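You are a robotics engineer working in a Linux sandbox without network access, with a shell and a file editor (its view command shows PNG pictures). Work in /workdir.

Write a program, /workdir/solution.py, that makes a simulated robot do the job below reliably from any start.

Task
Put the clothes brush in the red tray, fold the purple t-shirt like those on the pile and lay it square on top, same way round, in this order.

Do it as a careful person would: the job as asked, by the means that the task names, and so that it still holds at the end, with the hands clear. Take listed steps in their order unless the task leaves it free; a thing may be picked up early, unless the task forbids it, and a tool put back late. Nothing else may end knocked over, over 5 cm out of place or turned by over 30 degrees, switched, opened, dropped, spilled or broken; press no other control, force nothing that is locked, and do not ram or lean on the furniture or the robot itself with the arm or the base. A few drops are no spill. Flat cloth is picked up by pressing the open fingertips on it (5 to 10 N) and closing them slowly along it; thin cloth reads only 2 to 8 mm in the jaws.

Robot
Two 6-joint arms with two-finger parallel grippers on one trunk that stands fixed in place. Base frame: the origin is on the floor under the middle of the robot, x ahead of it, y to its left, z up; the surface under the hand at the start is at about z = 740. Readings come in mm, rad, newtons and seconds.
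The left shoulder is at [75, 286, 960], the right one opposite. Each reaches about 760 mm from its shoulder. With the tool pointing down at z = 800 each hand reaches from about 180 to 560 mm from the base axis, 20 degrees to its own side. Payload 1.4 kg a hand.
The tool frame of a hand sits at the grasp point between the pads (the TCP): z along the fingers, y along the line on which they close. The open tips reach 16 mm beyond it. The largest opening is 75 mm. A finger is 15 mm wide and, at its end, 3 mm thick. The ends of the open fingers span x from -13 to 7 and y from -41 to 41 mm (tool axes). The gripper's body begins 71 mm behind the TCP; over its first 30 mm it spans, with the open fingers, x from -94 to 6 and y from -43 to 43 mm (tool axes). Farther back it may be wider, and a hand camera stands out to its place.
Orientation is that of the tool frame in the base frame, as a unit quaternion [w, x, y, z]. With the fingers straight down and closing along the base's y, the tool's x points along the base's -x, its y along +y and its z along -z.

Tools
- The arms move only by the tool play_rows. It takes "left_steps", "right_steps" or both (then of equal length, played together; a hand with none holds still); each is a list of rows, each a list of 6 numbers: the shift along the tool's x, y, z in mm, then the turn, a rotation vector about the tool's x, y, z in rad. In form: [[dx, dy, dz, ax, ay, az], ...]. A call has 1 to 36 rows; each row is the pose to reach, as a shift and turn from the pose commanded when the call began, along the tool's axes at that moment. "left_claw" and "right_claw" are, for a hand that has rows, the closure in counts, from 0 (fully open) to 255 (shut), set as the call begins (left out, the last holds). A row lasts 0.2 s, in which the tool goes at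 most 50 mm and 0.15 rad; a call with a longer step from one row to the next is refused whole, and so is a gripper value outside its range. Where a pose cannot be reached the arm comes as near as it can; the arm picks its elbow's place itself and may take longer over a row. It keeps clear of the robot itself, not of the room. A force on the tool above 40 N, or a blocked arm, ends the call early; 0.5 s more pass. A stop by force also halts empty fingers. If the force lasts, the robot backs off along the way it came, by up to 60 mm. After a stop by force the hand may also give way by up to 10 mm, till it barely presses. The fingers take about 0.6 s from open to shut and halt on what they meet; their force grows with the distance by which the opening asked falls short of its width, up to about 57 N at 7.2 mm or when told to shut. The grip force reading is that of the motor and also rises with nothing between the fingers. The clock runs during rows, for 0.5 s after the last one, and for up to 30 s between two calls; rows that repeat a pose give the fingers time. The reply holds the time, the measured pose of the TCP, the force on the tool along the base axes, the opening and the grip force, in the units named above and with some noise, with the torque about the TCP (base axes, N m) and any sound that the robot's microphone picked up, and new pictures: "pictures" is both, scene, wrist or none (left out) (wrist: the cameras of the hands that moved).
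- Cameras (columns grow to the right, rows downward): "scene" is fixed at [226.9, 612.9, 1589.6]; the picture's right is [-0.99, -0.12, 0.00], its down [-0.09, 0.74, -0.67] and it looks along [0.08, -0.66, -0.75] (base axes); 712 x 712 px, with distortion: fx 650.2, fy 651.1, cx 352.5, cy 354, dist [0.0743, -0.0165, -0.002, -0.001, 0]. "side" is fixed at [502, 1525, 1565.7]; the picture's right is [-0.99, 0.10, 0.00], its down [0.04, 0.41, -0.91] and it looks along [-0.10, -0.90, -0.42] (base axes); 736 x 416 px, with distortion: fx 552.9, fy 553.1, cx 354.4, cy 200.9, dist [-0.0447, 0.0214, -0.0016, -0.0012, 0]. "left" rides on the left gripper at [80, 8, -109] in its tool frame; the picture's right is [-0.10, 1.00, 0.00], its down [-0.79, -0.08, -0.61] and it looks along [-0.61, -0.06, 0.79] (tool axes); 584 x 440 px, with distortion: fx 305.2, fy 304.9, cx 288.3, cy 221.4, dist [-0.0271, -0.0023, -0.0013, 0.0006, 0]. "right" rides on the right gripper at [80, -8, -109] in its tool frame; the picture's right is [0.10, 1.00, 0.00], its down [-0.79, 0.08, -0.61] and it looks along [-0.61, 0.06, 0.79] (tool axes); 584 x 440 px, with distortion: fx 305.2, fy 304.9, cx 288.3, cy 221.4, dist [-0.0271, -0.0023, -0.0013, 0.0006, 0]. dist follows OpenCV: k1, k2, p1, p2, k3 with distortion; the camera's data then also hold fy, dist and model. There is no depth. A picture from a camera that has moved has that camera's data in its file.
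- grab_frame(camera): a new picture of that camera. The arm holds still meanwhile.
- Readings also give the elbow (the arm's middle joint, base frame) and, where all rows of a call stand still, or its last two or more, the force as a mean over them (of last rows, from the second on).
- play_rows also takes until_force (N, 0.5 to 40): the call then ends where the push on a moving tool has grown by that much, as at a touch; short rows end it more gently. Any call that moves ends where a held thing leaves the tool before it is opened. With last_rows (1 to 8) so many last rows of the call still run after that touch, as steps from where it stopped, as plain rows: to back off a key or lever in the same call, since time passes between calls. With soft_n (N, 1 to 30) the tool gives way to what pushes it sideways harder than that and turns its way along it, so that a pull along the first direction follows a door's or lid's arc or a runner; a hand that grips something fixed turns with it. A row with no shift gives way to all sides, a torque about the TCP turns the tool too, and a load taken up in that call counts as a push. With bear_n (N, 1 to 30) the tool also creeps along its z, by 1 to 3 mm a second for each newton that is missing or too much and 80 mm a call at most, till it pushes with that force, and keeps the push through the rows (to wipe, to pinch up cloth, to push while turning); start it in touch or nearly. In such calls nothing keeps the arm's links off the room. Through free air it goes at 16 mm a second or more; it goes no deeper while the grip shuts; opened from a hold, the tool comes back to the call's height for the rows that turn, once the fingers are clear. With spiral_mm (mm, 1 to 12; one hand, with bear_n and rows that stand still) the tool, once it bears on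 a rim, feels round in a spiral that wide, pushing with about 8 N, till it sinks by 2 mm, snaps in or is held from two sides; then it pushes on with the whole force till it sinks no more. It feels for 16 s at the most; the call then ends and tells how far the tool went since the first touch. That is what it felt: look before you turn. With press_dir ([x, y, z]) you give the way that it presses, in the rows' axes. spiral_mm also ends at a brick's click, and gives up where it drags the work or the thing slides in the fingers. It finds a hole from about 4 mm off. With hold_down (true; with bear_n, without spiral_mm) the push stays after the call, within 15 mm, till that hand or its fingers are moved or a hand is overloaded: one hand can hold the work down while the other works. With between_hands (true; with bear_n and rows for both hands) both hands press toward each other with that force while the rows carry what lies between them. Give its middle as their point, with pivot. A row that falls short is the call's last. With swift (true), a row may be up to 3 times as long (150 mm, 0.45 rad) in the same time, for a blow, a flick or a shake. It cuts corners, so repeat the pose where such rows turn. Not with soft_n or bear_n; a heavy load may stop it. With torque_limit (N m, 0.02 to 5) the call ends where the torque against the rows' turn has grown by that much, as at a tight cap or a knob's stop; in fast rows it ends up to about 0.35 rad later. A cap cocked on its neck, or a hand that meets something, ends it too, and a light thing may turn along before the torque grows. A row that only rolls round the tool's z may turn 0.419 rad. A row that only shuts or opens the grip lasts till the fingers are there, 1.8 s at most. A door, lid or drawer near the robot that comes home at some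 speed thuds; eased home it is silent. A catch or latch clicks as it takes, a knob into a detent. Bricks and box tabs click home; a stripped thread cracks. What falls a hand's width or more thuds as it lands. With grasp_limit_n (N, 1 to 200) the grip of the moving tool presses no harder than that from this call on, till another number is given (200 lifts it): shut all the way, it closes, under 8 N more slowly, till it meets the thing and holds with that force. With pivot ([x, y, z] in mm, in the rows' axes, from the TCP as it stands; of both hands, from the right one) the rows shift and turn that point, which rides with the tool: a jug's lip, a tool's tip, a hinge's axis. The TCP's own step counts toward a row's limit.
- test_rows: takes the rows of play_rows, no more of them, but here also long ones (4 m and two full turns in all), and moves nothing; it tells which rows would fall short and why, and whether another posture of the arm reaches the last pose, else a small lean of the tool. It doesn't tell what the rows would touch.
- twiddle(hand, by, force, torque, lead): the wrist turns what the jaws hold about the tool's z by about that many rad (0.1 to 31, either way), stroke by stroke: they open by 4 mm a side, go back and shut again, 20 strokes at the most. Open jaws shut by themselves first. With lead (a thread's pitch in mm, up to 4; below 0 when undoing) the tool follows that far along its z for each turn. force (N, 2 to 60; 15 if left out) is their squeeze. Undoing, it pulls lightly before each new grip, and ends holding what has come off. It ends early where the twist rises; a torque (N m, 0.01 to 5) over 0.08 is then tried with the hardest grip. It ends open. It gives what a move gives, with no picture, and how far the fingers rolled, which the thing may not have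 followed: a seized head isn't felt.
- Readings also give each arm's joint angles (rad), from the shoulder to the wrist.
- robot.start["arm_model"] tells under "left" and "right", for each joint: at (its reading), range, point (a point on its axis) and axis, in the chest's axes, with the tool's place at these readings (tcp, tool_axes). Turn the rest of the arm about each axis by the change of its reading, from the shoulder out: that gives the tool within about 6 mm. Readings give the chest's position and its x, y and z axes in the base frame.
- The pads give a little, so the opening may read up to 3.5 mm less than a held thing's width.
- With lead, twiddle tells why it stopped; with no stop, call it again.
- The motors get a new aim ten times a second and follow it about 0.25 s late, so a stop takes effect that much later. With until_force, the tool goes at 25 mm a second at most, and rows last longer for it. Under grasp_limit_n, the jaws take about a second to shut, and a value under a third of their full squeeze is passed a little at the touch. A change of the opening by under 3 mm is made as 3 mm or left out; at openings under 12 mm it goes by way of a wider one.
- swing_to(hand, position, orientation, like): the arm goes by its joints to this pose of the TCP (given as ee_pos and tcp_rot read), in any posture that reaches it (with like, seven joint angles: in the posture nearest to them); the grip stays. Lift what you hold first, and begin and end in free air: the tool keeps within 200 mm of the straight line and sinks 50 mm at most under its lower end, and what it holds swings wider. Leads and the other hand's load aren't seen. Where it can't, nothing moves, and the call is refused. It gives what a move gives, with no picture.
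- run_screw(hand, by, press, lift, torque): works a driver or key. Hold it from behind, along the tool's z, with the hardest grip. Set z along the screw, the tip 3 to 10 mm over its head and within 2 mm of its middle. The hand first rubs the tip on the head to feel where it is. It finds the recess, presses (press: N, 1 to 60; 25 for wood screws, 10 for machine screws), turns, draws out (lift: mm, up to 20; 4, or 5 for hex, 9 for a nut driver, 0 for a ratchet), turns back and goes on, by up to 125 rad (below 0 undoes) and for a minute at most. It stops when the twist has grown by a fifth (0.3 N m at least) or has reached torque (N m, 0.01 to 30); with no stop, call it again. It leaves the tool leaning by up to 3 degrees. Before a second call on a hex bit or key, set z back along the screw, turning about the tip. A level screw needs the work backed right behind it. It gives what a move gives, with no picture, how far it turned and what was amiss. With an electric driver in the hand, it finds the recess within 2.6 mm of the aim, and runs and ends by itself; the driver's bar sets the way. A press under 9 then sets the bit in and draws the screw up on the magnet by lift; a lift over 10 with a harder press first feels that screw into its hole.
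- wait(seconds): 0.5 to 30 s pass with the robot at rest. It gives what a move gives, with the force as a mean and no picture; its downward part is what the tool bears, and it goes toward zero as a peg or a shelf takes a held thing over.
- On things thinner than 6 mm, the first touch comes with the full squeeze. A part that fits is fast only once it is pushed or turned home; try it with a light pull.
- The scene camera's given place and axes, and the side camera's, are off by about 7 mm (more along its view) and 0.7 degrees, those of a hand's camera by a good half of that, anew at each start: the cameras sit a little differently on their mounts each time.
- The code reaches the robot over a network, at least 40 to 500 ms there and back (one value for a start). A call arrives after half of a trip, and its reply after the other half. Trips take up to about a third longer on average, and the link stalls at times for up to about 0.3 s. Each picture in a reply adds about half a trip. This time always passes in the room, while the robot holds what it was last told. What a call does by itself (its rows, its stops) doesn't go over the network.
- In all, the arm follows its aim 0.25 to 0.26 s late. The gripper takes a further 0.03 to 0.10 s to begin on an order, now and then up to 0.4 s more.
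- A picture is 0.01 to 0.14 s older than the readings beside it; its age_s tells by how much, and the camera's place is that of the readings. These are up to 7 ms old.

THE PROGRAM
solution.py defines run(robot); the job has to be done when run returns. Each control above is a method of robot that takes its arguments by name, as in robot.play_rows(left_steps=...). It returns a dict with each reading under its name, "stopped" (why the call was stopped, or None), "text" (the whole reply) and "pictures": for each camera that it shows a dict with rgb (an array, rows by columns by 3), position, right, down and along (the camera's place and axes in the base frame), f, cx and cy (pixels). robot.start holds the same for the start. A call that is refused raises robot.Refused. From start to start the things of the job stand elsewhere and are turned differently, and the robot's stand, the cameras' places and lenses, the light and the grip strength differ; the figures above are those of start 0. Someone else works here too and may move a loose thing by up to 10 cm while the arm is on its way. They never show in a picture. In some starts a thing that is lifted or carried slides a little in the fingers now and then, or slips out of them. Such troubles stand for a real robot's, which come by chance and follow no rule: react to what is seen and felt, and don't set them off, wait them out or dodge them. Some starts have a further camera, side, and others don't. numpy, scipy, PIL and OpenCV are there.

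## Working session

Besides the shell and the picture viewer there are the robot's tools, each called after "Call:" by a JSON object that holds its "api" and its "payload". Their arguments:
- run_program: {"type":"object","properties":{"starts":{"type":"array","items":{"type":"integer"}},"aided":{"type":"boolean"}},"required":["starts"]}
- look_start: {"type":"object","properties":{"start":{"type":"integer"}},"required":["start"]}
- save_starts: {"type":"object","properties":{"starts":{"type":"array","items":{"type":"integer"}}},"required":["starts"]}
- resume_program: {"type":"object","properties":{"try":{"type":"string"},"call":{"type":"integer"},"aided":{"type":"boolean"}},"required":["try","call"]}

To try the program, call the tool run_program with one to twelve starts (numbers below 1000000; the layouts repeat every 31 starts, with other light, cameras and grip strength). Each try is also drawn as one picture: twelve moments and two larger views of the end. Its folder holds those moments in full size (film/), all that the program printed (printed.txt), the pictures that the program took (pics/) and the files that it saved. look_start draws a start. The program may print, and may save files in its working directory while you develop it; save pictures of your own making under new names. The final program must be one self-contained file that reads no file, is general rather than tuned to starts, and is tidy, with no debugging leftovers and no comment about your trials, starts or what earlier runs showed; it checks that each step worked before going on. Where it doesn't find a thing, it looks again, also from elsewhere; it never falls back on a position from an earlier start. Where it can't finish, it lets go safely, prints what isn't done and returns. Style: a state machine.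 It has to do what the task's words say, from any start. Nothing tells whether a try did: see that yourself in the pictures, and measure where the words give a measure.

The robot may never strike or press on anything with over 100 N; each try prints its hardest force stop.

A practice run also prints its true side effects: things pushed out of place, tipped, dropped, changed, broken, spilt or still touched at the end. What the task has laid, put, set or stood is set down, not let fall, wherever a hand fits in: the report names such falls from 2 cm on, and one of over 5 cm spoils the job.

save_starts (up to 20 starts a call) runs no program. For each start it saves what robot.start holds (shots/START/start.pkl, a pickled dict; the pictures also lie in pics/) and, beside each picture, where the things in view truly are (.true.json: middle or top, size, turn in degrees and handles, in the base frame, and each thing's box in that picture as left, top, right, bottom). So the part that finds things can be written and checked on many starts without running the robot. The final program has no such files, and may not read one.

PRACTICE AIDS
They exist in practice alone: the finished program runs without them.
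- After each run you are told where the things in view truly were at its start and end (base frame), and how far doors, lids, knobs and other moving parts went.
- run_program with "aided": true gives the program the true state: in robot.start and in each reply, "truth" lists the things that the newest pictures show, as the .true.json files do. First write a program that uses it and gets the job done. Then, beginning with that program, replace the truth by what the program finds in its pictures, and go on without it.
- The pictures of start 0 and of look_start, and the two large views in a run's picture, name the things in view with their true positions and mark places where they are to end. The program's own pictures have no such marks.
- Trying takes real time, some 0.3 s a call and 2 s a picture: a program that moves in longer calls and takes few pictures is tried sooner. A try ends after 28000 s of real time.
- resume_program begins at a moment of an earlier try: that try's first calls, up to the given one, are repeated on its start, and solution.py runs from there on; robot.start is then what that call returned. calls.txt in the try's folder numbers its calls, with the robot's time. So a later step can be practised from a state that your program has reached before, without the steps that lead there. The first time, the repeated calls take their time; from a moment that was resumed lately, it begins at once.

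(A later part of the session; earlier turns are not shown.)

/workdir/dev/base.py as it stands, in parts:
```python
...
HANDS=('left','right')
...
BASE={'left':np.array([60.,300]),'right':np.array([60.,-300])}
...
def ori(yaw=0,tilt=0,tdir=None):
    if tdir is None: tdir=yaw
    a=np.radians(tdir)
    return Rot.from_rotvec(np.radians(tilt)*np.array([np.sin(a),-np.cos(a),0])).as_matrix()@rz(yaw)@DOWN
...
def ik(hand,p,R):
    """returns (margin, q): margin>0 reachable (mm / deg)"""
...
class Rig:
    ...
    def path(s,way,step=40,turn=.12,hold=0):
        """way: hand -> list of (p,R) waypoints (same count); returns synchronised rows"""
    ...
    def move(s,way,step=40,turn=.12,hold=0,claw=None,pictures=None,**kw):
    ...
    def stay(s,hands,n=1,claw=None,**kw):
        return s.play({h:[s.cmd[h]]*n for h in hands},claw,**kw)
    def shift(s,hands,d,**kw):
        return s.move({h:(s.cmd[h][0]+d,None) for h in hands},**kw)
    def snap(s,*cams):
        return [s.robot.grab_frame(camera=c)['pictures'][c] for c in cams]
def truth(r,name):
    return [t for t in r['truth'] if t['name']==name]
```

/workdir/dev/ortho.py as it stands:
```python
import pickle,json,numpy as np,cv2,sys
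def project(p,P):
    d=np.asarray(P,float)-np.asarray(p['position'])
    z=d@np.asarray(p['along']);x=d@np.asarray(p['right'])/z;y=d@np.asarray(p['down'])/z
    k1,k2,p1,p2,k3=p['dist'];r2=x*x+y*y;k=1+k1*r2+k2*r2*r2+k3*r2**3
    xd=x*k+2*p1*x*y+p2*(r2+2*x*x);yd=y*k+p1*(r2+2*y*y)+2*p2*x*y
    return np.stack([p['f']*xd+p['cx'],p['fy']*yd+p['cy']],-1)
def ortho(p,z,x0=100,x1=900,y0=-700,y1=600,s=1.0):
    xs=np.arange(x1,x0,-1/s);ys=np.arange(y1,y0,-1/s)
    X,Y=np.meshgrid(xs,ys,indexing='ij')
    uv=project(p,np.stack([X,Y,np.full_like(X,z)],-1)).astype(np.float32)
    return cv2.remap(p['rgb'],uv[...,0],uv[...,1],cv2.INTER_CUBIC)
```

```bash
cd /workdir; ls -R runs/003_start0 | head -70; grep -v "joints allow" runs/003_start0/printed.txt | cut -c1-220 | head -70; cat runs/003_start0/calls.txt | cut -c1-150
```

```text
runs/003_start0:
calls.txt
film
film.png
pics
printed.txt
solution.py

runs/003_start0/film:
00_0s.png
01_3s.png
02_9s.png
03_14s.png
04_17s.png
05_20s.png
06_20s.png
07_24s.png
08_29s.png
09_35s.png
10_40s.png
11_41s.png

runs/003_start0/pics:
000_left.json
000_left.png
000_right.json
000_right.png
000_scene.json
000_scene.png
000_side.json
000_side.png
001_left.json
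001_left.png
001_right.json
001_right.png
001_scene.json
001_scene.png
005_left.json
005_left.png
005_right.json
005_right.png
006_left.json
006_left.png
006_right.json
006_right.png
006_scene.json
006_scene.png
007_left.json
007_left.png
007_right.json
007_right.png
007_scene.json
007_scene.png
008_scene.json
008_scene.png
009_scene.json
009_scene.png
010_side.json
010_side.png
011_scene.json
011_scene.png
012_side.json
012_side.png
013_scene.json
013_scene.png
015_scene.json
015_scene.png
/workdir/runs/003_start0
{'name': 'purple t-shirt', 'centre': [444.0, -40.0, 742.0], 'corners': [[184.0, -222.0, 743.0], [571.0, -315.0, 743.0], [571.0, 234.0, 743.0], [184.0, 142.0, 742.0]], 'top_z': 747.0, 'own_corners': [[184.0, 142.0, 742.0]
[1] hover t=3.3 real=6.1 stop=None
    left pos [212.2 113.  792.1] err [3.2 1.  2.1] rot [-0.2 -0.5 -0.1] F [0.6 0.5 0.8] w 46.1 0.1
    right pos [ 209.5 -187.8  792.4] err [0.5 4.2 2.4] rot [0.6 0.2 0. ] F [ 0.3 -1.2  0.5] w 46.1 0.0
t: 3.3
left_ee_pos: [212.2, 113.0, 792.1]
left_tcp_rot: [0.004, 0.001, 1.0, -0.002]
left_contact_force: [0.6, 0.5, 0.8]
left_mean force: [0.91, 0.31, 0.91]
left_moment: [0.02, 0.02, -0.04]
left_gripper_width: 46.1
left_grasp_force: 0.1
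left_joint angles: [0.763, 0.283, 0.0, 2.328, 0.524, 1.573, 0.761]
left_elbow: [128.0, 234.9, 1214.0]
right_ee_pos: [209.5, -187.8, 792.4]
right_tcp_rot: [-0.002, 0.0, 1.0, 0.005]
right_contact_force: [0.3, -1.2, 0.5]
right_mean force: [0.19, -1.01, 0.65]
right_moment: [0.05, 0.02, 0.04]
right_gripper_width: 46.1
right_grasp_force: 0.0
right_joint angles: [0.518, 0.138, 0.0, 2.52, 0.482, 1.56, 0.518]
right_elbow: [108.9, -272.1, 1222.0]
chest position: [-0.1, 0.0, 959.9]
chest axes: [[1.0, 0.0, 0.0], [0.0, 1.0, 0.0], [0.0, 0.0, 1.0]]
[2] touch t=6.0 real=8.1 stop=None
    left pos [211.  111.5 757.4] err [ 2.  -0.5 17.4] rot [ 0.  -0.2 -0.1] F [-0.2  0.   3.2] w 46.1 0.1
    > left hand out of reach, approached as far as the arm can: row 8 (row 8: the arm would meet the robot's body; short by 5.0 mm and 0.0 rad)
[3] touch t=8.5 real=22.4 stop=stopped in row 9 (right hand): the force on the tool changed by as much as was asked; the commanded pose now lies on the row's line, as far along as the tool got
    right pos [ 209.2 -188.7  759.7] err [ 0.2  3.3 19.7] rot [ 0.6  0.3 -0.1] F [1.3 1.2 1.2] w 46.1 0.0
    > right hand out of reach, approached as far as the arm can: row 8 (row 8: the arm would meet the robot's body; short by 4.0 mm and 0.0 rad)
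    > stopped in row 9 (right hand): the force on the tool changed by as much as was asked; the commanded pose now lies on the row's line, as far along as the tool got
[4] bear t=10.5 real=24.8 stop=None
    left pos [211.3 111.7 757.1] err [ 2.3 -0.3 17.1] rot [ 0.  -0.2  0. ] F [0.2 1.4 9.6] w 46.1 0.4
    right pos [ 209.4 -188.7  758.9] err [ 0.2  0.  -0.8] rot [ 0.6  0.3 -0.1] F [0.6 1.2 8.1] w 46.1 0.1
[5] pinch t=14.3 real=45.5 stop=None
    left pos [211.  107.  756.3] err [-0.3 -4.7 -0.8] rot [-1.1  0.1 -0.2] F [0.2 0.6 8.2] w 3.1 36.6
    right pos [ 209.4 -187.9  758.8] err [ 0.   0.8 -0.1] rot [ 0.9  0.5 -0.2] F [ 0.3 -0.7 10.4] w 3.1 37.6
[6] lift t=16.7 real=22.5 stop=None
    left pos [231.2 105.6 845.8] err [  0.2  -1.4 -10.5] rot [-1.3 -0.2 -0.1] F [-0.5 -0.7 -1.2] w 3.1 36.0
    right pos [ 230.5 -186.7  850.2] err [ 1.1  1.2 -8.6] rot [ 1.1 -0.3 -0.3] F [-0.4  1.7 -0.6] w 3.1 37.6
[7] up t=19.9 real=23.4 stop=None
    left pos [ 377.2  108.4 1040.7] err [-2.8 -3.6 -9.3] rot [-1.8  0.3 -0.8] F [-0.9 -1.   0.2] w 3.1 35.7
    right pos [ 378.6 -188.3 1043.5] err [-1.4  3.7 -6.5] rot [2.2 0.1 0.7] F [-1.6  0.8 -2.1] w 3.1 37.2
[8] up2 t=24.2 real=27.5 stop=None
    left pos [ 557.2  107.9 1275.9] err [ -2.8  -4.1 -14.1] rot [ 0.   1.  -1.9] F [-1.6 -0.9 -1.6] w 3.1 35.4
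    right pos [ 559.  -187.8 1278.4] err [ -1.    4.2 -11.6] rot [0.3 1.1 1.9] F [-1.3  0.8 -1.6] w 3.1 37.6
[{'name': 'clothes brush', 'centre': [711.0, -438.0, 757.0], 'size': [44.0, 130.0, 34.0], 'yaw': -27.0, 'tilt': 0, 'foot_top_z': [740.0, 774.0]}, {'name': 'red tray', 'top': [315.0, 295.0, 744.0], 'size': [102.0, 182.0],
[9] back t=28.5 real=23.2 stop=None
    left pos [ 328.9  107.3 1279.7] err [ -1.1  -4.7 -10.3] rot [-0.3 -0.  -1.9] F [ 1.3 -1.4  0.6] w 3.1 35.6
    right pos [ 331.5 -187.5 1281.5] err [ 1.5  4.5 -8.5] rot [0.7 0.3 1.9] F [0.7 0.4 0.8] w 3.1 37.1
[10] lay t=35.4 real=39.2 stop=None
    left pos [679.3 106.9 786. ] err [-0.7 -5.1 -4. ] rot [-1.4 -0.6 -0.9] F [ 0.4 -2.4 -0.4] w 3.1 35.8
    right pos [ 678.2 -185.   788.6] err [-1.8  7.  -1.4] rot [ 1.1 -0.4  1.1] F [-3.3  0.4 -0.1] w 2.9 37.3
[11] open t=37.1 real=9.2 stop=None
    left pos [680.5 113.9 784.4] err [ 0.5  1.9 -5.6] rot [-0.5 -0.3 -0.5] F [ 0.   0.3 -0.2] w 45.4 0.0
    right pos [ 679.  -189.1  788.8] err [-1.   2.9 -1.2] rot [ 0.9 -0.5  0.6] F [-1.8 -0.2  1.6] w 45.4 0.0
[12] away t=40.3 real=5.8 stop=None
    left pos [402.2 452.7 941.6] err [ 2.2  2.7 -8.4] rot [-0.2 -0.8 -0.2] F [ 0.3 -0.8  0.7] w 45.4 0.0
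    right pos [ 400.4 -453.4  942.8] err [ 0.4 -3.4 -7.2] rot [ 0.5  0.3 -0.2] F [ 2.1  0.  -0.4] w 45.4 0.1
[{'name': 'clothes brush', 'centre': [711.0, -438.0, 757.0], 'size': [44.0, 130.0, 34.0], 'yaw': -27.0, 'tilt': 0, 'foot_top_z': [740.0, 774.0]}, {'name': 'red tray', 'top': [315.0, 295.0, 744.0], 'size': [102.0, 182.0],
1 3.3 s play_rows
2 6.0 s play_rows
3 8.5 s play_rows
4 10.5 s play_rows
5 14.3 s play_rows
6 16.7 s play_rows
7 19.9 s play_rows
8 24.2 s play_rows
9 24.6 s grab_frame
10 28.5 s play_rows
11 28.9 s grab_frame
12 35.4 s play_rows
13 37.1 s play_rows
14 40.3 s play_rows
```

View /workdir/runs/003_start0/film.png

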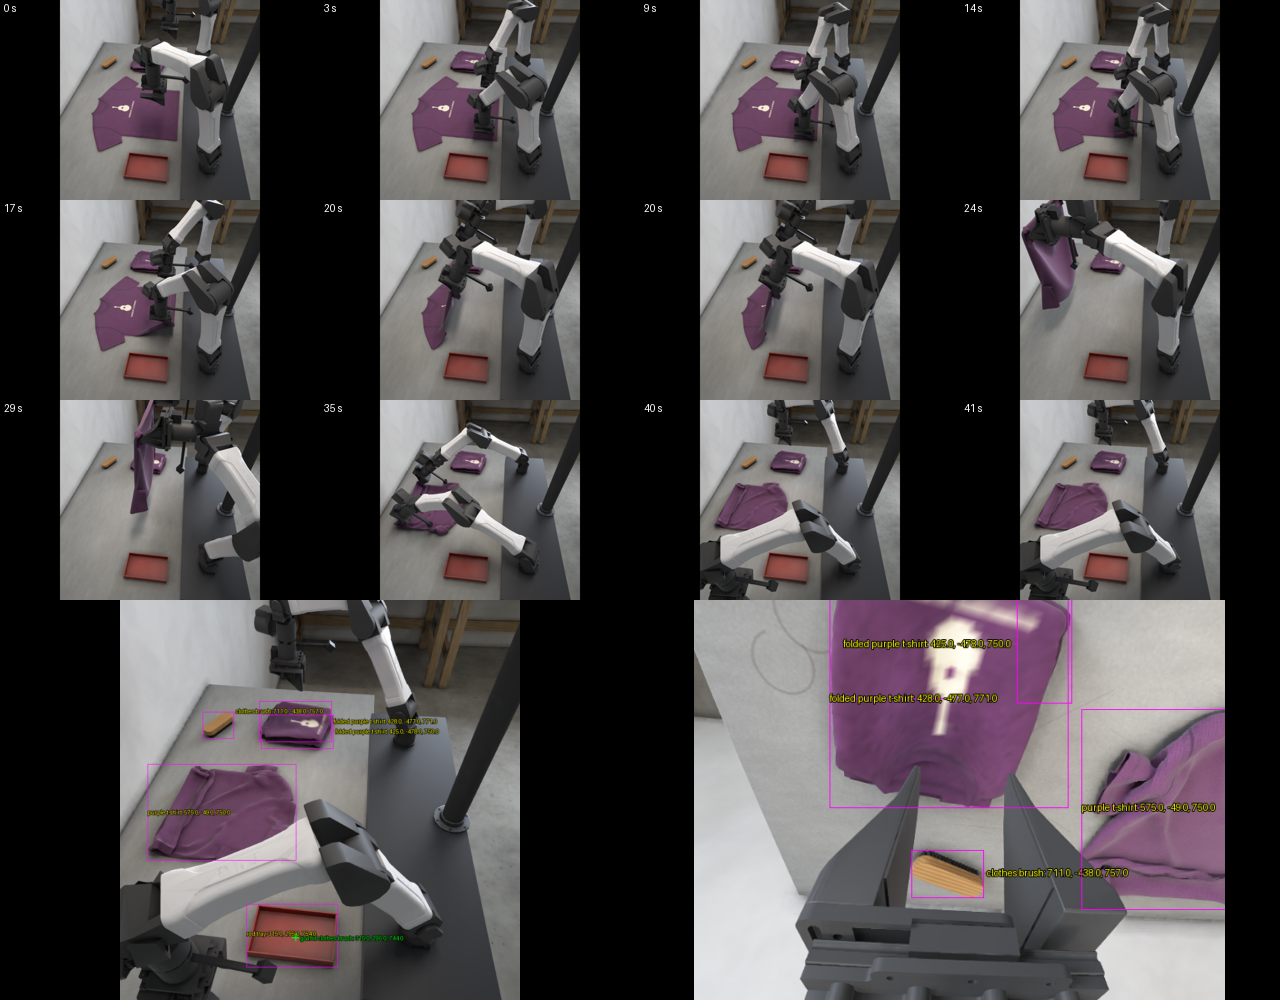

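```bash
cd /workdir; cat > dev/mont.py <<'E'
import sys,cv2,numpy as np,os
# usage: mont.py out cols height gain files...
out,cols,H,gain=sys.argv[1],int(sys.argv[2]),int(sys.argv[3]),float(sys.argv[4])
ims=[]
for f in sys.argv[5:]:
    crop=None
    if '@' in f: f,c=f.split('@');crop=list(map(int,c.split(',')))
    im=cv2.imread(f)
    if crop: im=im[crop[1]:crop[3],crop[0]:crop[2]]
    im=cv2.resize(im,(int(im.shape[1]*H/im.shape[0]),H),interpolation=cv2.INTER_AREA if im.shape[0]>H else cv2.INTER_CUBIC)
    im=np.clip(im*gain,0,255).astype(np.uint8)
    cv2.putText(im,os.path.basename(f)[:-4],(3,14),0,.5,(0,255,255),1)
    ims.append(im)
rows=[np.hstack(ims[i:i+cols]) for i in range(0,len(ims),cols)]
W=max(r.shape[1] for r in rows)
cv2.imwrite(out,np.vstack([np.pad(r,((0,0),(0,W-r.shape[1]),(0,0))) for r in rows]))
E
P=runs/003_start0/pics; python3 dev/mont.py view/a.png 3 400 1.3 $P/005_left.png $P/006_left.png $P/007_left.png $P/010_side.png@150,0,650,416 $P/012_side.png@150,0,650,416 $P/009_scene.png $P/013_scene.png@0,150,500,600 $P/015_scene.png@0,220,400,520 $P/011_scene.png
```

```text
(no output)
```

View /workdir/view/a.png

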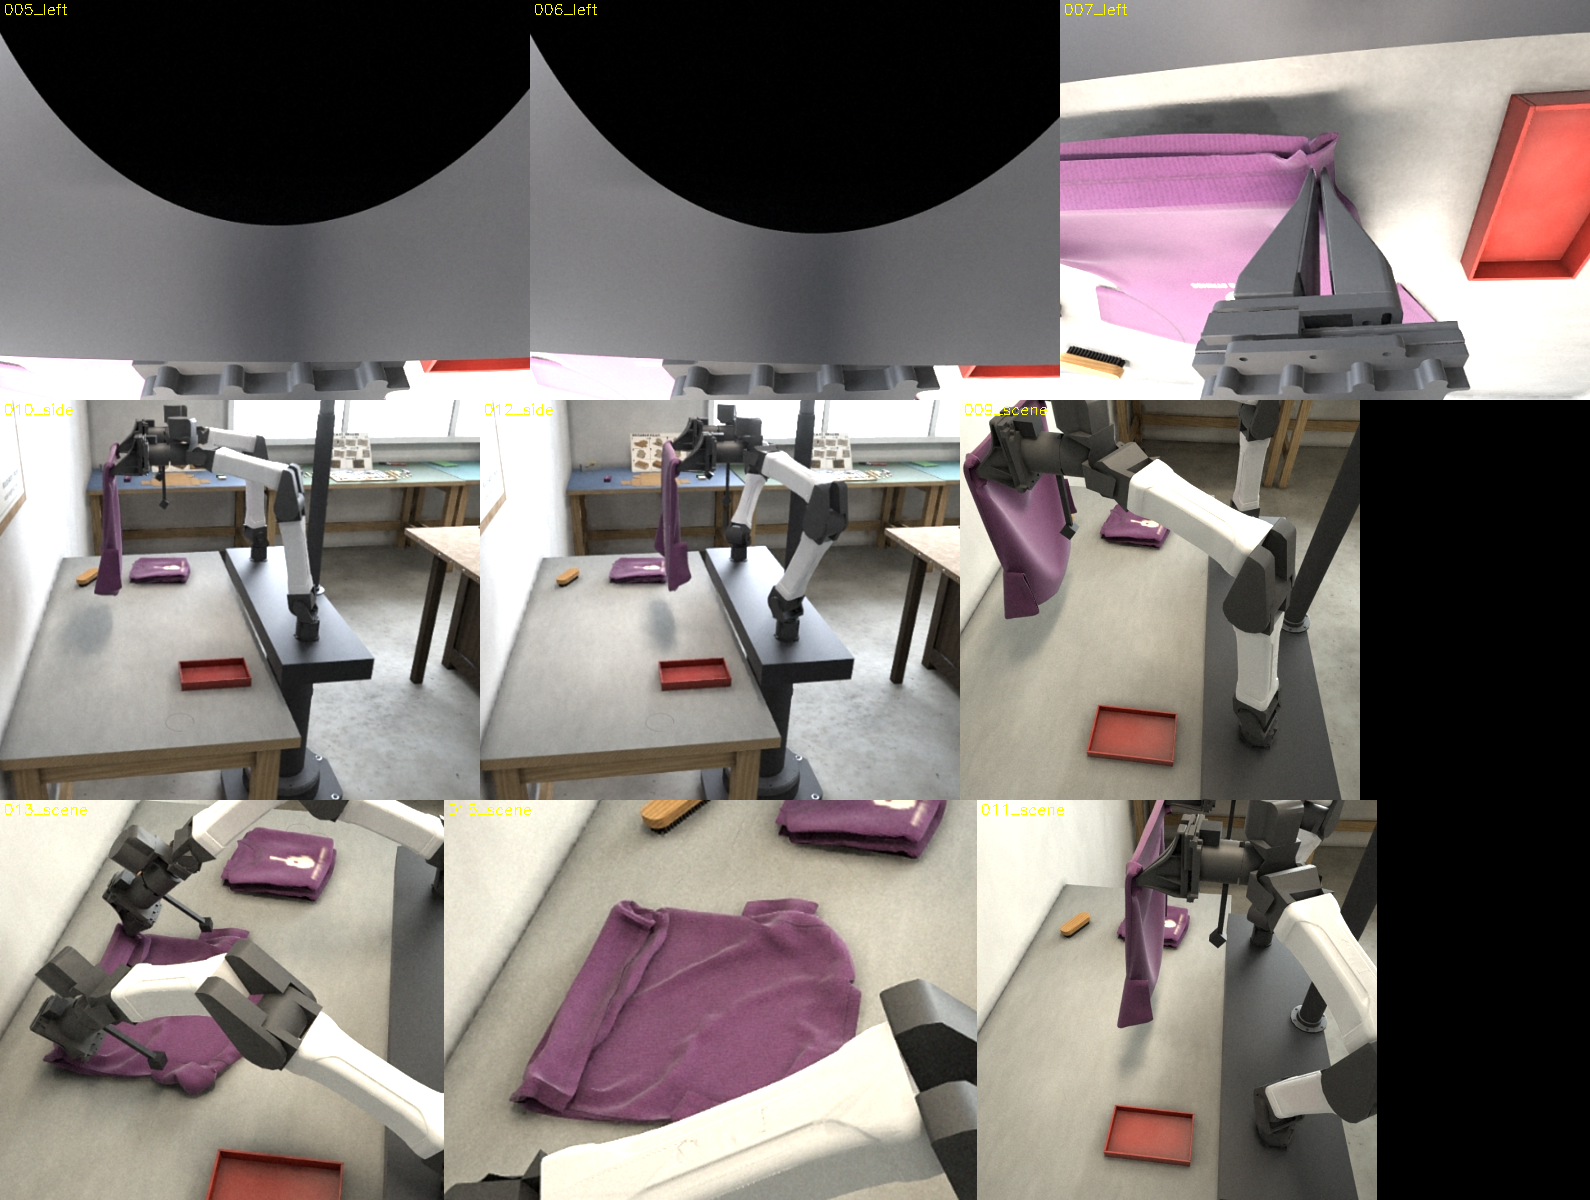

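```bash
cd /workdir; python3 dev/mont.py view/a.png 3 560 1.8 shots/1/pics/000_scene.png@432,400,712,680 shots/12/pics/000_scene.png@432,400,712,680 shots/29/pics/000_scene.png@432,250,712,530 shots/29/pics/000_scene.png@160,60,440,340 shots/24/pics/000_scene.png@10,80,290,360 shots/20/pics/000_scene.png@280,0,560,280
```

```text
(no output)
```

View /workdir/view/a.png

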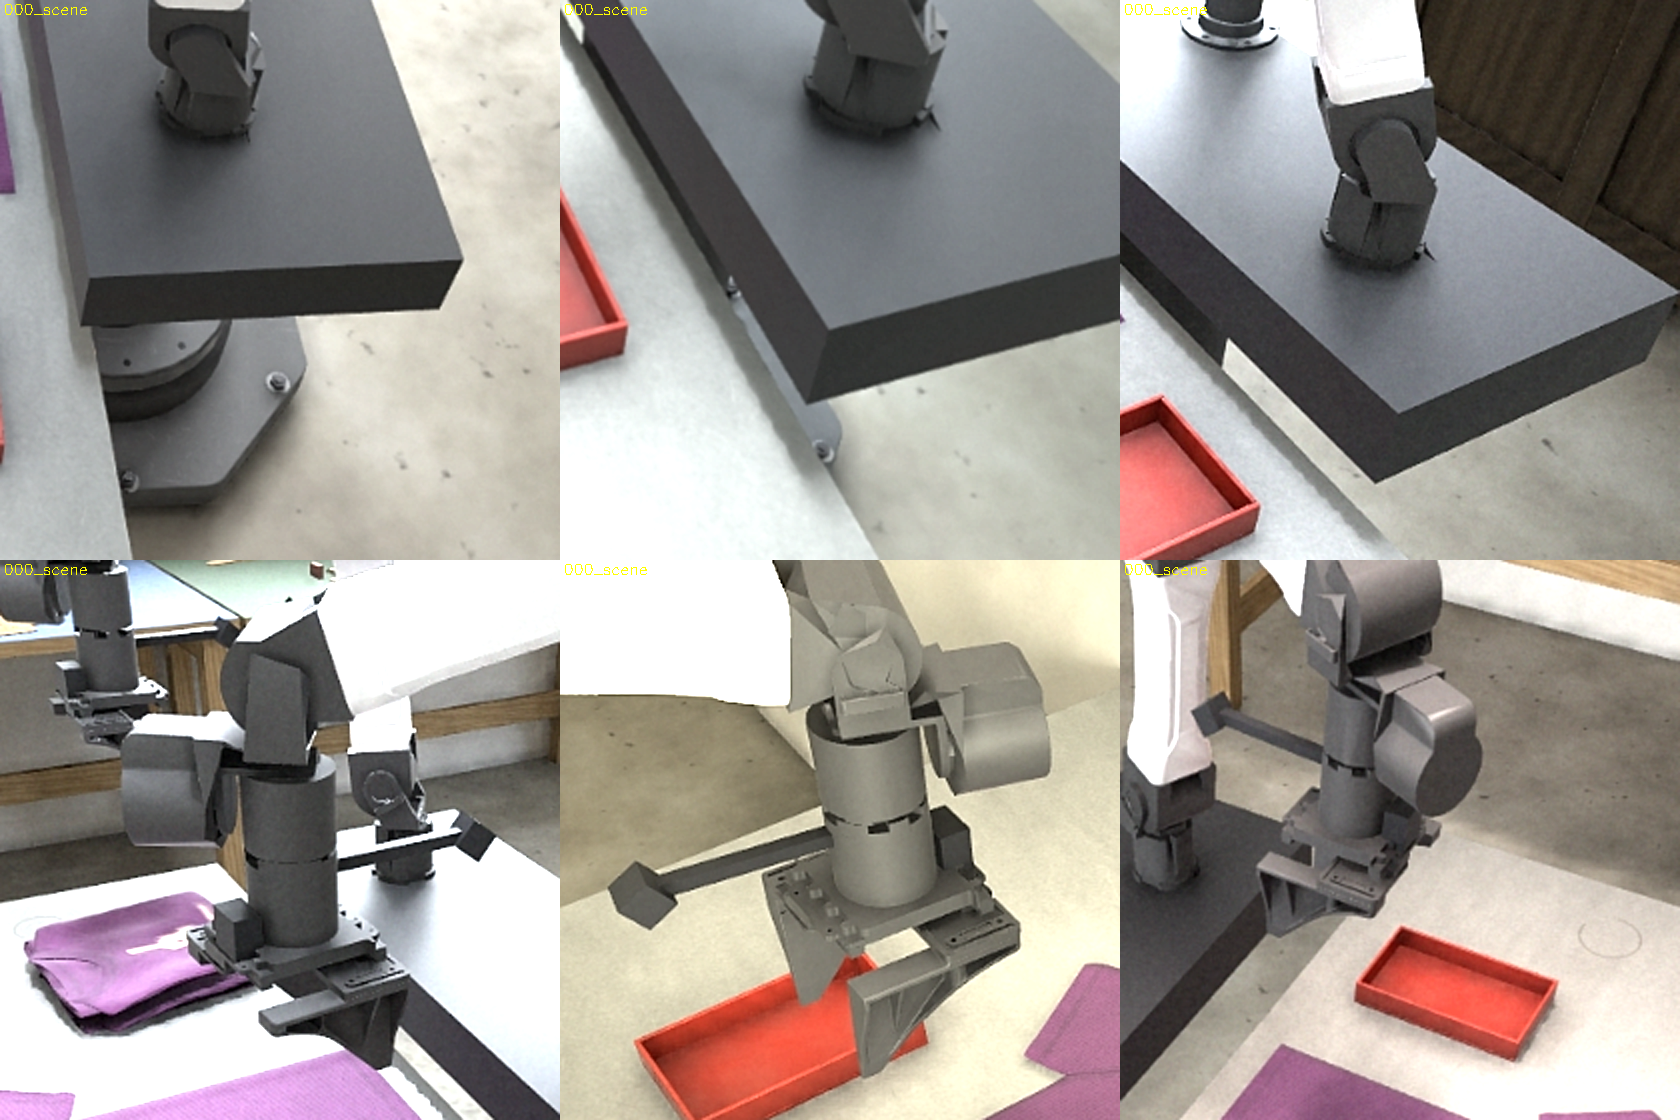

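```bash
cd /workdir; cat >> dev/ortho.py <<'E'
def rays(p,uv):
    uv=np.asarray(uv,np.float64).reshape(-1,1,2)
    K=np.array([[p['f'],0,p['cx']],[0,p['fy'],p['cy']],[0,0,1]])
    n=cv2.undistortPoints(uv,K,np.asarray(p['dist'],float)).reshape(-1,2)
    d=n[:,:1]*p['right']+n[:,1:]*p['down']+np.asarray(p['along'])
    return d/np.linalg.norm(d,axis=1)[:,None]
def tri(obs):
    A=np.zeros((3,3));b=np.zeros(3)
    for p,uv in obs:
        d=rays(p,uv)[0];M=np.eye(3)-np.outer(d,d);A+=M;b+=M@p['position']
    return np.linalg.solve(A,b)
def loadpic(f):
    p=json.load(open(f[:-4]+'.json'));p={k:(np.array(v) if isinstance(v,list) else v) for k,v in p.items()}
    p['rgb']=cv2.imread(f)[...,::-1].copy();return p
E
python3 -c "
import sys;sys.path.insert(0,'dev')
from ortho import *
P={i:loadpic(f'shots/{i}/pics/000_scene.png') for i in (1,12,29)}
print(tri([(P[1],(477,539.5)),(P[12],(566,564.5)),(P[29],(571.5,456.5))]))
print(tri([(P[1],(473,563)),(P[12],(555.5,601)),(P[29],(560.5,491.5))]))
o=[]
for i in (0,1,2,3):
    t=[t for t in json.load(open(f'shots/{i}/pics/000_left.true.json'))['things'] if t['name']=='purple t-shirt'][0]
    for c in ('left','scene'):
        im=ortho(loadpic(f'shots/{i}/pics/000_{c}.png'),742,s=.5,y0=-500).copy()
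        for q in t['own_corners']+[t['neck']]:
            cv2.drawMarker(im,(int((600-q[1])/2),int((900-q[0])/2)),(0,255,0),0,10)
        o.append(im)
cv2.imwrite('view/a.png',np.vstack([np.hstack(o[0:6:2]),np.hstack(o[1:6:2])])[...,::-1])
"
```

```text
[158.34122466 424.08783944 840.879017  ]
[156.28608848 423.22824784 775.27186352]
```

View /workdir/view/a.png

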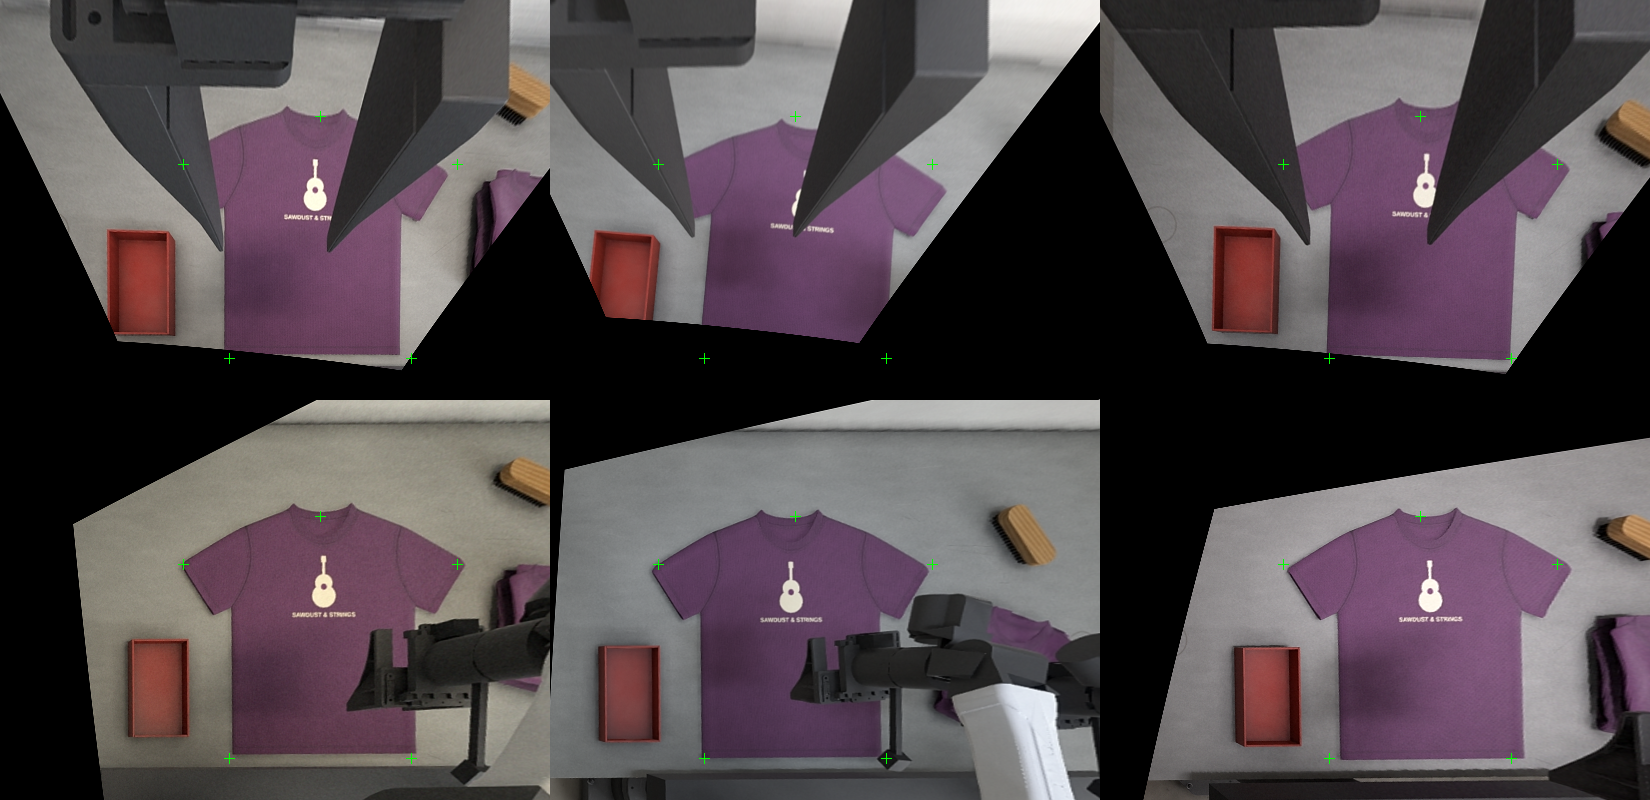

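```bash
cd /workdir; cat >> dev/base.py <<'E'
import os
def startno(): return int(os.getcwd().split('start')[-1].split('_')[0])
def azim(h,p): return np.degrees(np.arctan2(p[1]-BASE[h][1],p[0]-BASE[h][0]))
def least_tilt(h,p,yaw,lo=0,margin=12):
    for t in range(lo,91,2):
        m,q,reach=ik(h,p,ori(yaw,t))
        if m>3 and reach>margin: return t
    print('UNREACHABLE',h,p,yaw);return 80
def tipz(R,z):
    "TCP height with the lowest finger point at z"
    return z-min((R@np.array([x,0,16.]))[2] for x in (-7,7))
def at_tip(xy,z,R):
    "TCP pose whose finger end is over xy and lowest point at z"
    p=np.array([xy[0],xy[1],0.])-R@np.array([0,0,16.]);p[2]=tipz(R,z);return p,R
def park(g,**kw):
    return g.move({'left':([200,560,1000],ori(60,10)),'right':([200,-560,1000],ori(-60,10))},step=48,turn=.14,**kw)
def pinch(g,spots,claw=100,z=742,force=7):
    g.move({h:[at_tip(xy,z+70,R),at_tip(xy,z+10,R)] for h,(xy,R) in spots.items()},claw=claw,step=48,turn=.14,tag='hover')
    g.stay(spots,5,bear_n=force,tag='bear')
    g.stay(spots,1,claw=255,bear_n=force,grasp_limit_n=40,tag='pinch')
E
cat > solution.py <<'E'
import sys,os
sys.path.insert(0,'/workdir/dev')
from base import *
def side(g,s,x0,y,a,b,H,claw):
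    far,near=('left','right') if s>0 else ('right','left')
    pf=np.array([x0+455,y]);pn=np.array([x0+22,y])
    def Rf(xy,z,lo=0):
        yaw=azim(far,xy)
        return ori(yaw,least_tilt(far,np.r_[xy,z+14],yaw,lo))
    Rn=ori(s*25,-8)
    pinch(g,{far:(pf,Rf(pf,742)),near:(pn,Rn)},claw)
    def way(pts):
        w={far:[],near:[]}
        for v,z in pts:
            f=pf+[4,s*v];n=pn+[0,s*v]
            w[far].append(at_tip(f,742+z,Rf(f,742+z,36)));w[near].append(at_tip(n,742+z,Rn))
        return w
    g.move(way([(-.08*a,.3*H),(-.4*a,.72*H),(-a,H)]),step=25,hold=1,tag='up',pictures='scene')
    g.snap('side')
    g.move(way([(-a+.45*(a+b),.75*H),(-a+.8*(a+b),.35*H),(b-10,20),(b,10)]),step=20,tag='down',pictures='both')
    g.stay(HANDS,2,claw=claw,tag='open')
    g.shift(HANDS,[0,0,70],tag='off')
    g.move({near:([260,-s*380,960],ori(0,0)),far:([420,s*380,960],ori(0,10))},step=48,turn=.14,tag='away')
    park(g,pictures='scene')
    print(truth(g.last,'purple t-shirt'))
def run(robot):
    g=Rig(robot);V=startno()//31
    t=truth(robot.start,'purple t-shirt')[0]
    x0=t['own_corners'][0][0];yc=t['neck'][1]
    claw=[100,160][V]
    side(g,1,x0,yc+107,140,55,190,claw)
    side(g,-1,x0,yc+55-107,160,5,185,claw)
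E
```

```text
(no output)
```

Call:
{"api": "run_program", "payload": {"starts": [0,31], "aided": true}}

```text
start 0: the program ran to its end; ended at 44 s after 20 calls; force stops 0; side effects: none; picture: runs/004_start0/film.png
truly, at the start (base frame, mm): clothes brush middle [711.0, -438.0, 757.0], turned -27.0 degrees; red tray top [315.0, 295.0, 744.0], turned -90.0 degrees; purple t-shirt middle [444.0, -40.0, 742.0], its own corners (two of the hem, then the upper outer ends) [[184.0, 142.0, 742.0], [184.0, -222.0, 743.0], [571.0, -315.0, 743.0], [571.0, 234.0, 743.0]], the middle of its top edge [668.0, -40.0, 742.0], 100% lying open; folded purple t-shirt middle [428.0, -477.0, 771.0], turned -96.0 degrees; folded purple t-shirt middle [425.0, -478.0, 750.0], turned -99.0 degrees; red tray middle [315.0, 295.0, 754.0], turned -90.0 degrees
truly, at the end (base frame, mm): clothes brush middle [711.0, -438.0, 757.0], turned -27.0 degrees; red tray top [315.0, 295.0, 744.0], turned -90.0 degrees; purple t-shirt middle [440.0, -1.0, 744.0], its own corners (two of the hem, then the upper outer ends) [[204.0, 90.0, 749.0], [179.0, -155.0, 744.0], [566.0, -250.0, 742.0], [568.0, 7.0, 741.0]], the middle of its top edge [661.0, 22.0, 742.0], 82% lying open; folded purple t-shirt middle [428.0, -477.0, 771.0], turned -96.0 degrees; folded purple t-shirt middle [425.0, -478.0, 750.0], turned -99.0 degrees; red tray middle [315.0, 295.0, 754.0], turned -90.0 degrees
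 782.3] err [-5.9  0.3 13.2] rot [-1.4  3.5  0.4] F [ 3.6  2.  -1.5] w 0.0 40.3
    left pos [207.1 -85.3 792.4] err [-0.9 12.6 23.6] rot [-0.3 -0.6  1.2] F [-1.5  4.2  0.2] w 0.0 25.9
    > left hand out of reach, approached as far as the arm can: row 1 (row 1: the arm would meet the other arm; short by 11.0 mm and 0.0 rad)
    > left joints allow a turn about the tool's z of: [0.0, -1.396]
    > right joints allow a turn about the tool's z of: [2.094, 0.0]
[15] open t=37.7 real=1.6 stop=None
    left pos [207.4 -85.7 791.2] err [-0.6 12.2 22.4] rot [-0.2 -0.5  1.2] F [-0.1 -0.9  0.7] w 45.8 0.0
    right pos [ 628.4 -100.5  783.9] err [-5.7 -0.4 14.8] rot [-1.4  3.3  0.3] F [ 2.3  0.4 -0.1] w 45.6 0.0
    > left joints allow a turn about the tool's z of: [0.0, -1.396]
    > right joints allow a turn about the tool's z of: [2.094, 0.0]
[16] off t=38.7 real=0.9 stop=None
    left pos [205.8 -82.3 795.6] err [ -2.2  15.6 -43.2] rot [ 0.5 -0.   1.2] F [ 0.4  0.2 -0.8] w 45.8 0.1
    right pos [ 628.4 -100.7  810.2] err [ -5.7  -0.6 -28.9] rot [-1.7  3.9  0.2] F [-6.6 -1.9 -1.3] w 45.6 0.2
    > left hand out of reach, approached as far as the arm can: row 1 (row 1: the arm would meet the other arm; short by 24.0 mm and 0.0 rad)
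    > left joints allow a turn about the tool's z of: [0.0, -1.396]
    > right joints allow a turn about the tool's z of: [2.094, 0.0]
[17] away t=41.7 real=2.8 stop=None
    left pos [247.4 393.7 922.2] err [-12.6  13.7 -37.8] rot [ 0.2 -0.3  1.1] F [ 2.  -0.1  1. ] w 45.8 0.1
    right pos [ 425.8 -376.3  955.4] err [ 5.8  3.7 -4.6] rot [-1.1  3.5 -0.1] F [-1.7  1.5 -1.6] w 45.6 0.1
    > left joints allow a turn about the tool's z of: [1.745, -2.618]
    > right joints allow a turn about the tool's z of: [2.269, -1.92]
[18]  t=44.0 real=4.9 stop=None
    left pos [183.4 570.1 960.6] err [-16.6  10.1 -39.4] rot [0.2 0.  0.4] F [-1.2 -3.6 -2.4] w 45.8 0.0
    right pos [ 207.3 -556.1 1014.5] err [ 7.3  3.9 14.5] rot [-1.6  2.9  0.4] F [ 2. -1.  1.] w 45.6 0.0
    > left joints allow a turn about the tool's z of: [2.094, -2.269]
    > right joints allow a turn about the tool's z of: [2.094, -2.094]
[{'name': 'purple t-shirt', 'centre': [440.0, -1.0, 744.0], 'corners': [[179.0, -155.0, 744.0], [566.0, -250.0, 742.0], [634.0, 143.0, 745.0], [190.0, 112.0, 762.0]], 'top_z': 767.0, 'own_corners': [[204.0, 90.0, 749.0], [179.0, -155.0, 744.0], [566.0, -250.0, 742.0], [568.0, 7.0, 741.0]], 'lies_open': 0.82, 'neck': [661.0, 22.0, 742.0]}]

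start 31: the program ran to its end; ended at 44 s after 20 calls; force stops 0; side effects: none; picture: runs/004_start31/film.png
truly, at the start (base frame, mm): clothes brush middle [711.0, -438.0, 757.0], turned -27.0 degrees; red tray top [315.0, 295.0, 744.0], turned -90.0 degrees; purple t-shirt middle [444.0, -40.0, 742.0], its own corners (two of the hem, then the upper outer ends) [[184.0, 142.0, 742.0], [184.0, -222.0, 743.0], [571.0, -315.0, 743.0], [571.0, 234.0, 743.0]], the middle of its top edge [668.0, -40.0, 742.0], 100% lying open; folded purple t-shirt middle [428.0, -477.0, 771.0], turned -96.0 degrees; folded purple t-shirt middle [425.0, -478.0, 750.0], turned -99.0 degrees; red tray middle [315.0, 295.0, 754.0], turned -90.0 degrees
truly, at the end (base frame, mm): clothes brush middle [711.0, -438.0, 757.0], turned -27.0 degrees; red tray top [315.0, 295.0, 744.0], turned -90.0 degrees; purple t-shirt middle [448.0, -47.0, 742.0], its own corners (two of the hem, then the upper outer ends) [[194.0, 142.0, 742.0], [184.0, -222.0, 742.0], [568.0, -320.0, 742.0], [581.0, 222.0, 741.0]], the middle of its top edge [672.0, -54.0, 742.0], 100% lying open; folded purple t-shirt middle [428.0, -477.0, 771.0], turned -96.0 degrees; folded purple t-shirt middle [425.0, -478.0, 750.0], turned -99.0 degrees; red tray middle [315.0, 295.0, 754.0], turned -90.0 degrees
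ow a turn about the tool's z of: [0.0, -1.222]
    > right joints allow a turn about the tool's z of: [1.92, 0.0]
[15] open t=37.1 real=11.7 stop=None
    left pos [237.2 -64.4 845.6] err [29.2 33.5 76.8] rot [ -5.5 -18.4   8.3] F [-0.5  1.4  0.1] w 28.0 0.0
    right pos [590.8 -96.3 759. ] err [-43.3   3.8 -10.1] rot [ 1.7 14.2 -0.2] F [-1.1  0.5  1. ] w 28.0 0.1
    > left joints allow a turn about the tool's z of: [0.0, -1.222]
    > right joints allow a turn about the tool's z of: [1.92, 0.0]
[16] off t=38.6 real=5.7 stop=None
    left pos [213.7 -59.4 905.6] err [ 5.7 38.5 66.8] rot [ -5.2 -18.    8.3] F [ 1.4 -3.8  0.3] w 28.0 0.1
    right pos [ 603.  -100.7  819. ] err [-31.1  -0.6 -20.1] rot [ 0.8 14.6 -0.4] F [-1.9 -0.6  1.5] w 28.3 0.1
    > right hand out of reach, approached as far as the arm can: row 2 (row 2: the arm can't take that pose from this posture; short by 8.0 mm and 0.0 rad)
    > left joints allow a turn about the tool's z of: [2.967, -1.047]
    > right joints allow a turn about the tool's z of: [0.349, -0.524]
[17] away t=41.7 real=3.2 stop=None
    left pos [165.2 382.2 979.4] err [-94.8   2.2  19.4] rot [ -4.5 -17.8   6.3] F [-0.3 -1.5 -2.8] w 28.0 0.2
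    right pos [ 442.4 -351.2  962.7] err [22.4 28.8  2.7] rot [ 1.7 12.3  1.3] F [-0.6  1.   0.2] w 28.3 0.1
    > right hand out of reach, approached as far as the arm can: row 10 (row 10: joint 4 at its end (1 is at the shoulder); short by 7.0 mm and 0.017 rad)
    > left joints allow a turn about the tool's z of: [1.396, -2.967]
    > right joints allow a turn about the tool's z of: [2.269, -1.92]
[18]  t=44.1 real=4.8 stop=None
    left pos [ 91.3 531.  983.9] err [-108.7  -29.   -16.1] rot [ -4.3 -16.9  -1.6] F [ 1.1 -2.7 -1.6] w 28.0 0.0
    right pos [ 284.9 -498.6 1024.4] err [84.9 61.4 24.4] rot [ 2.4 11.3 14.1] F [ 1.6 -1.5  0.7] w 28.3 0.1
    > right hand out of reach, approached as far as the arm can: row 7 (row 7: joint 4 at its end (1 is at the shoulder); short by 24.0 mm and 0.087 rad)
    > left joints allow a turn about the tool's z of: [1.571, -2.793]
    > right joints allow a turn about the tool's z of: [1.92, -2.269]
[{'name': 'purple t-shirt', 'centre': [448.0, -47.0, 742.0], 'corners': [[184.0, -222.0, 742.0], [568.0, -320.0, 742.0], [581.0, 222.0, 741.0], [194.0, 142.0, 742.0]], 'top_z': 747.0, 'own_corners': [[194.0, 142.0, 742.0], [184.0, -222.0, 742.0], [568.0, -320.0, 742.0], [581.0, 222.0, 741.0]], 'lies_open': 1.0, 'neck': [672.0, -54.0, 742.0]}]
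```

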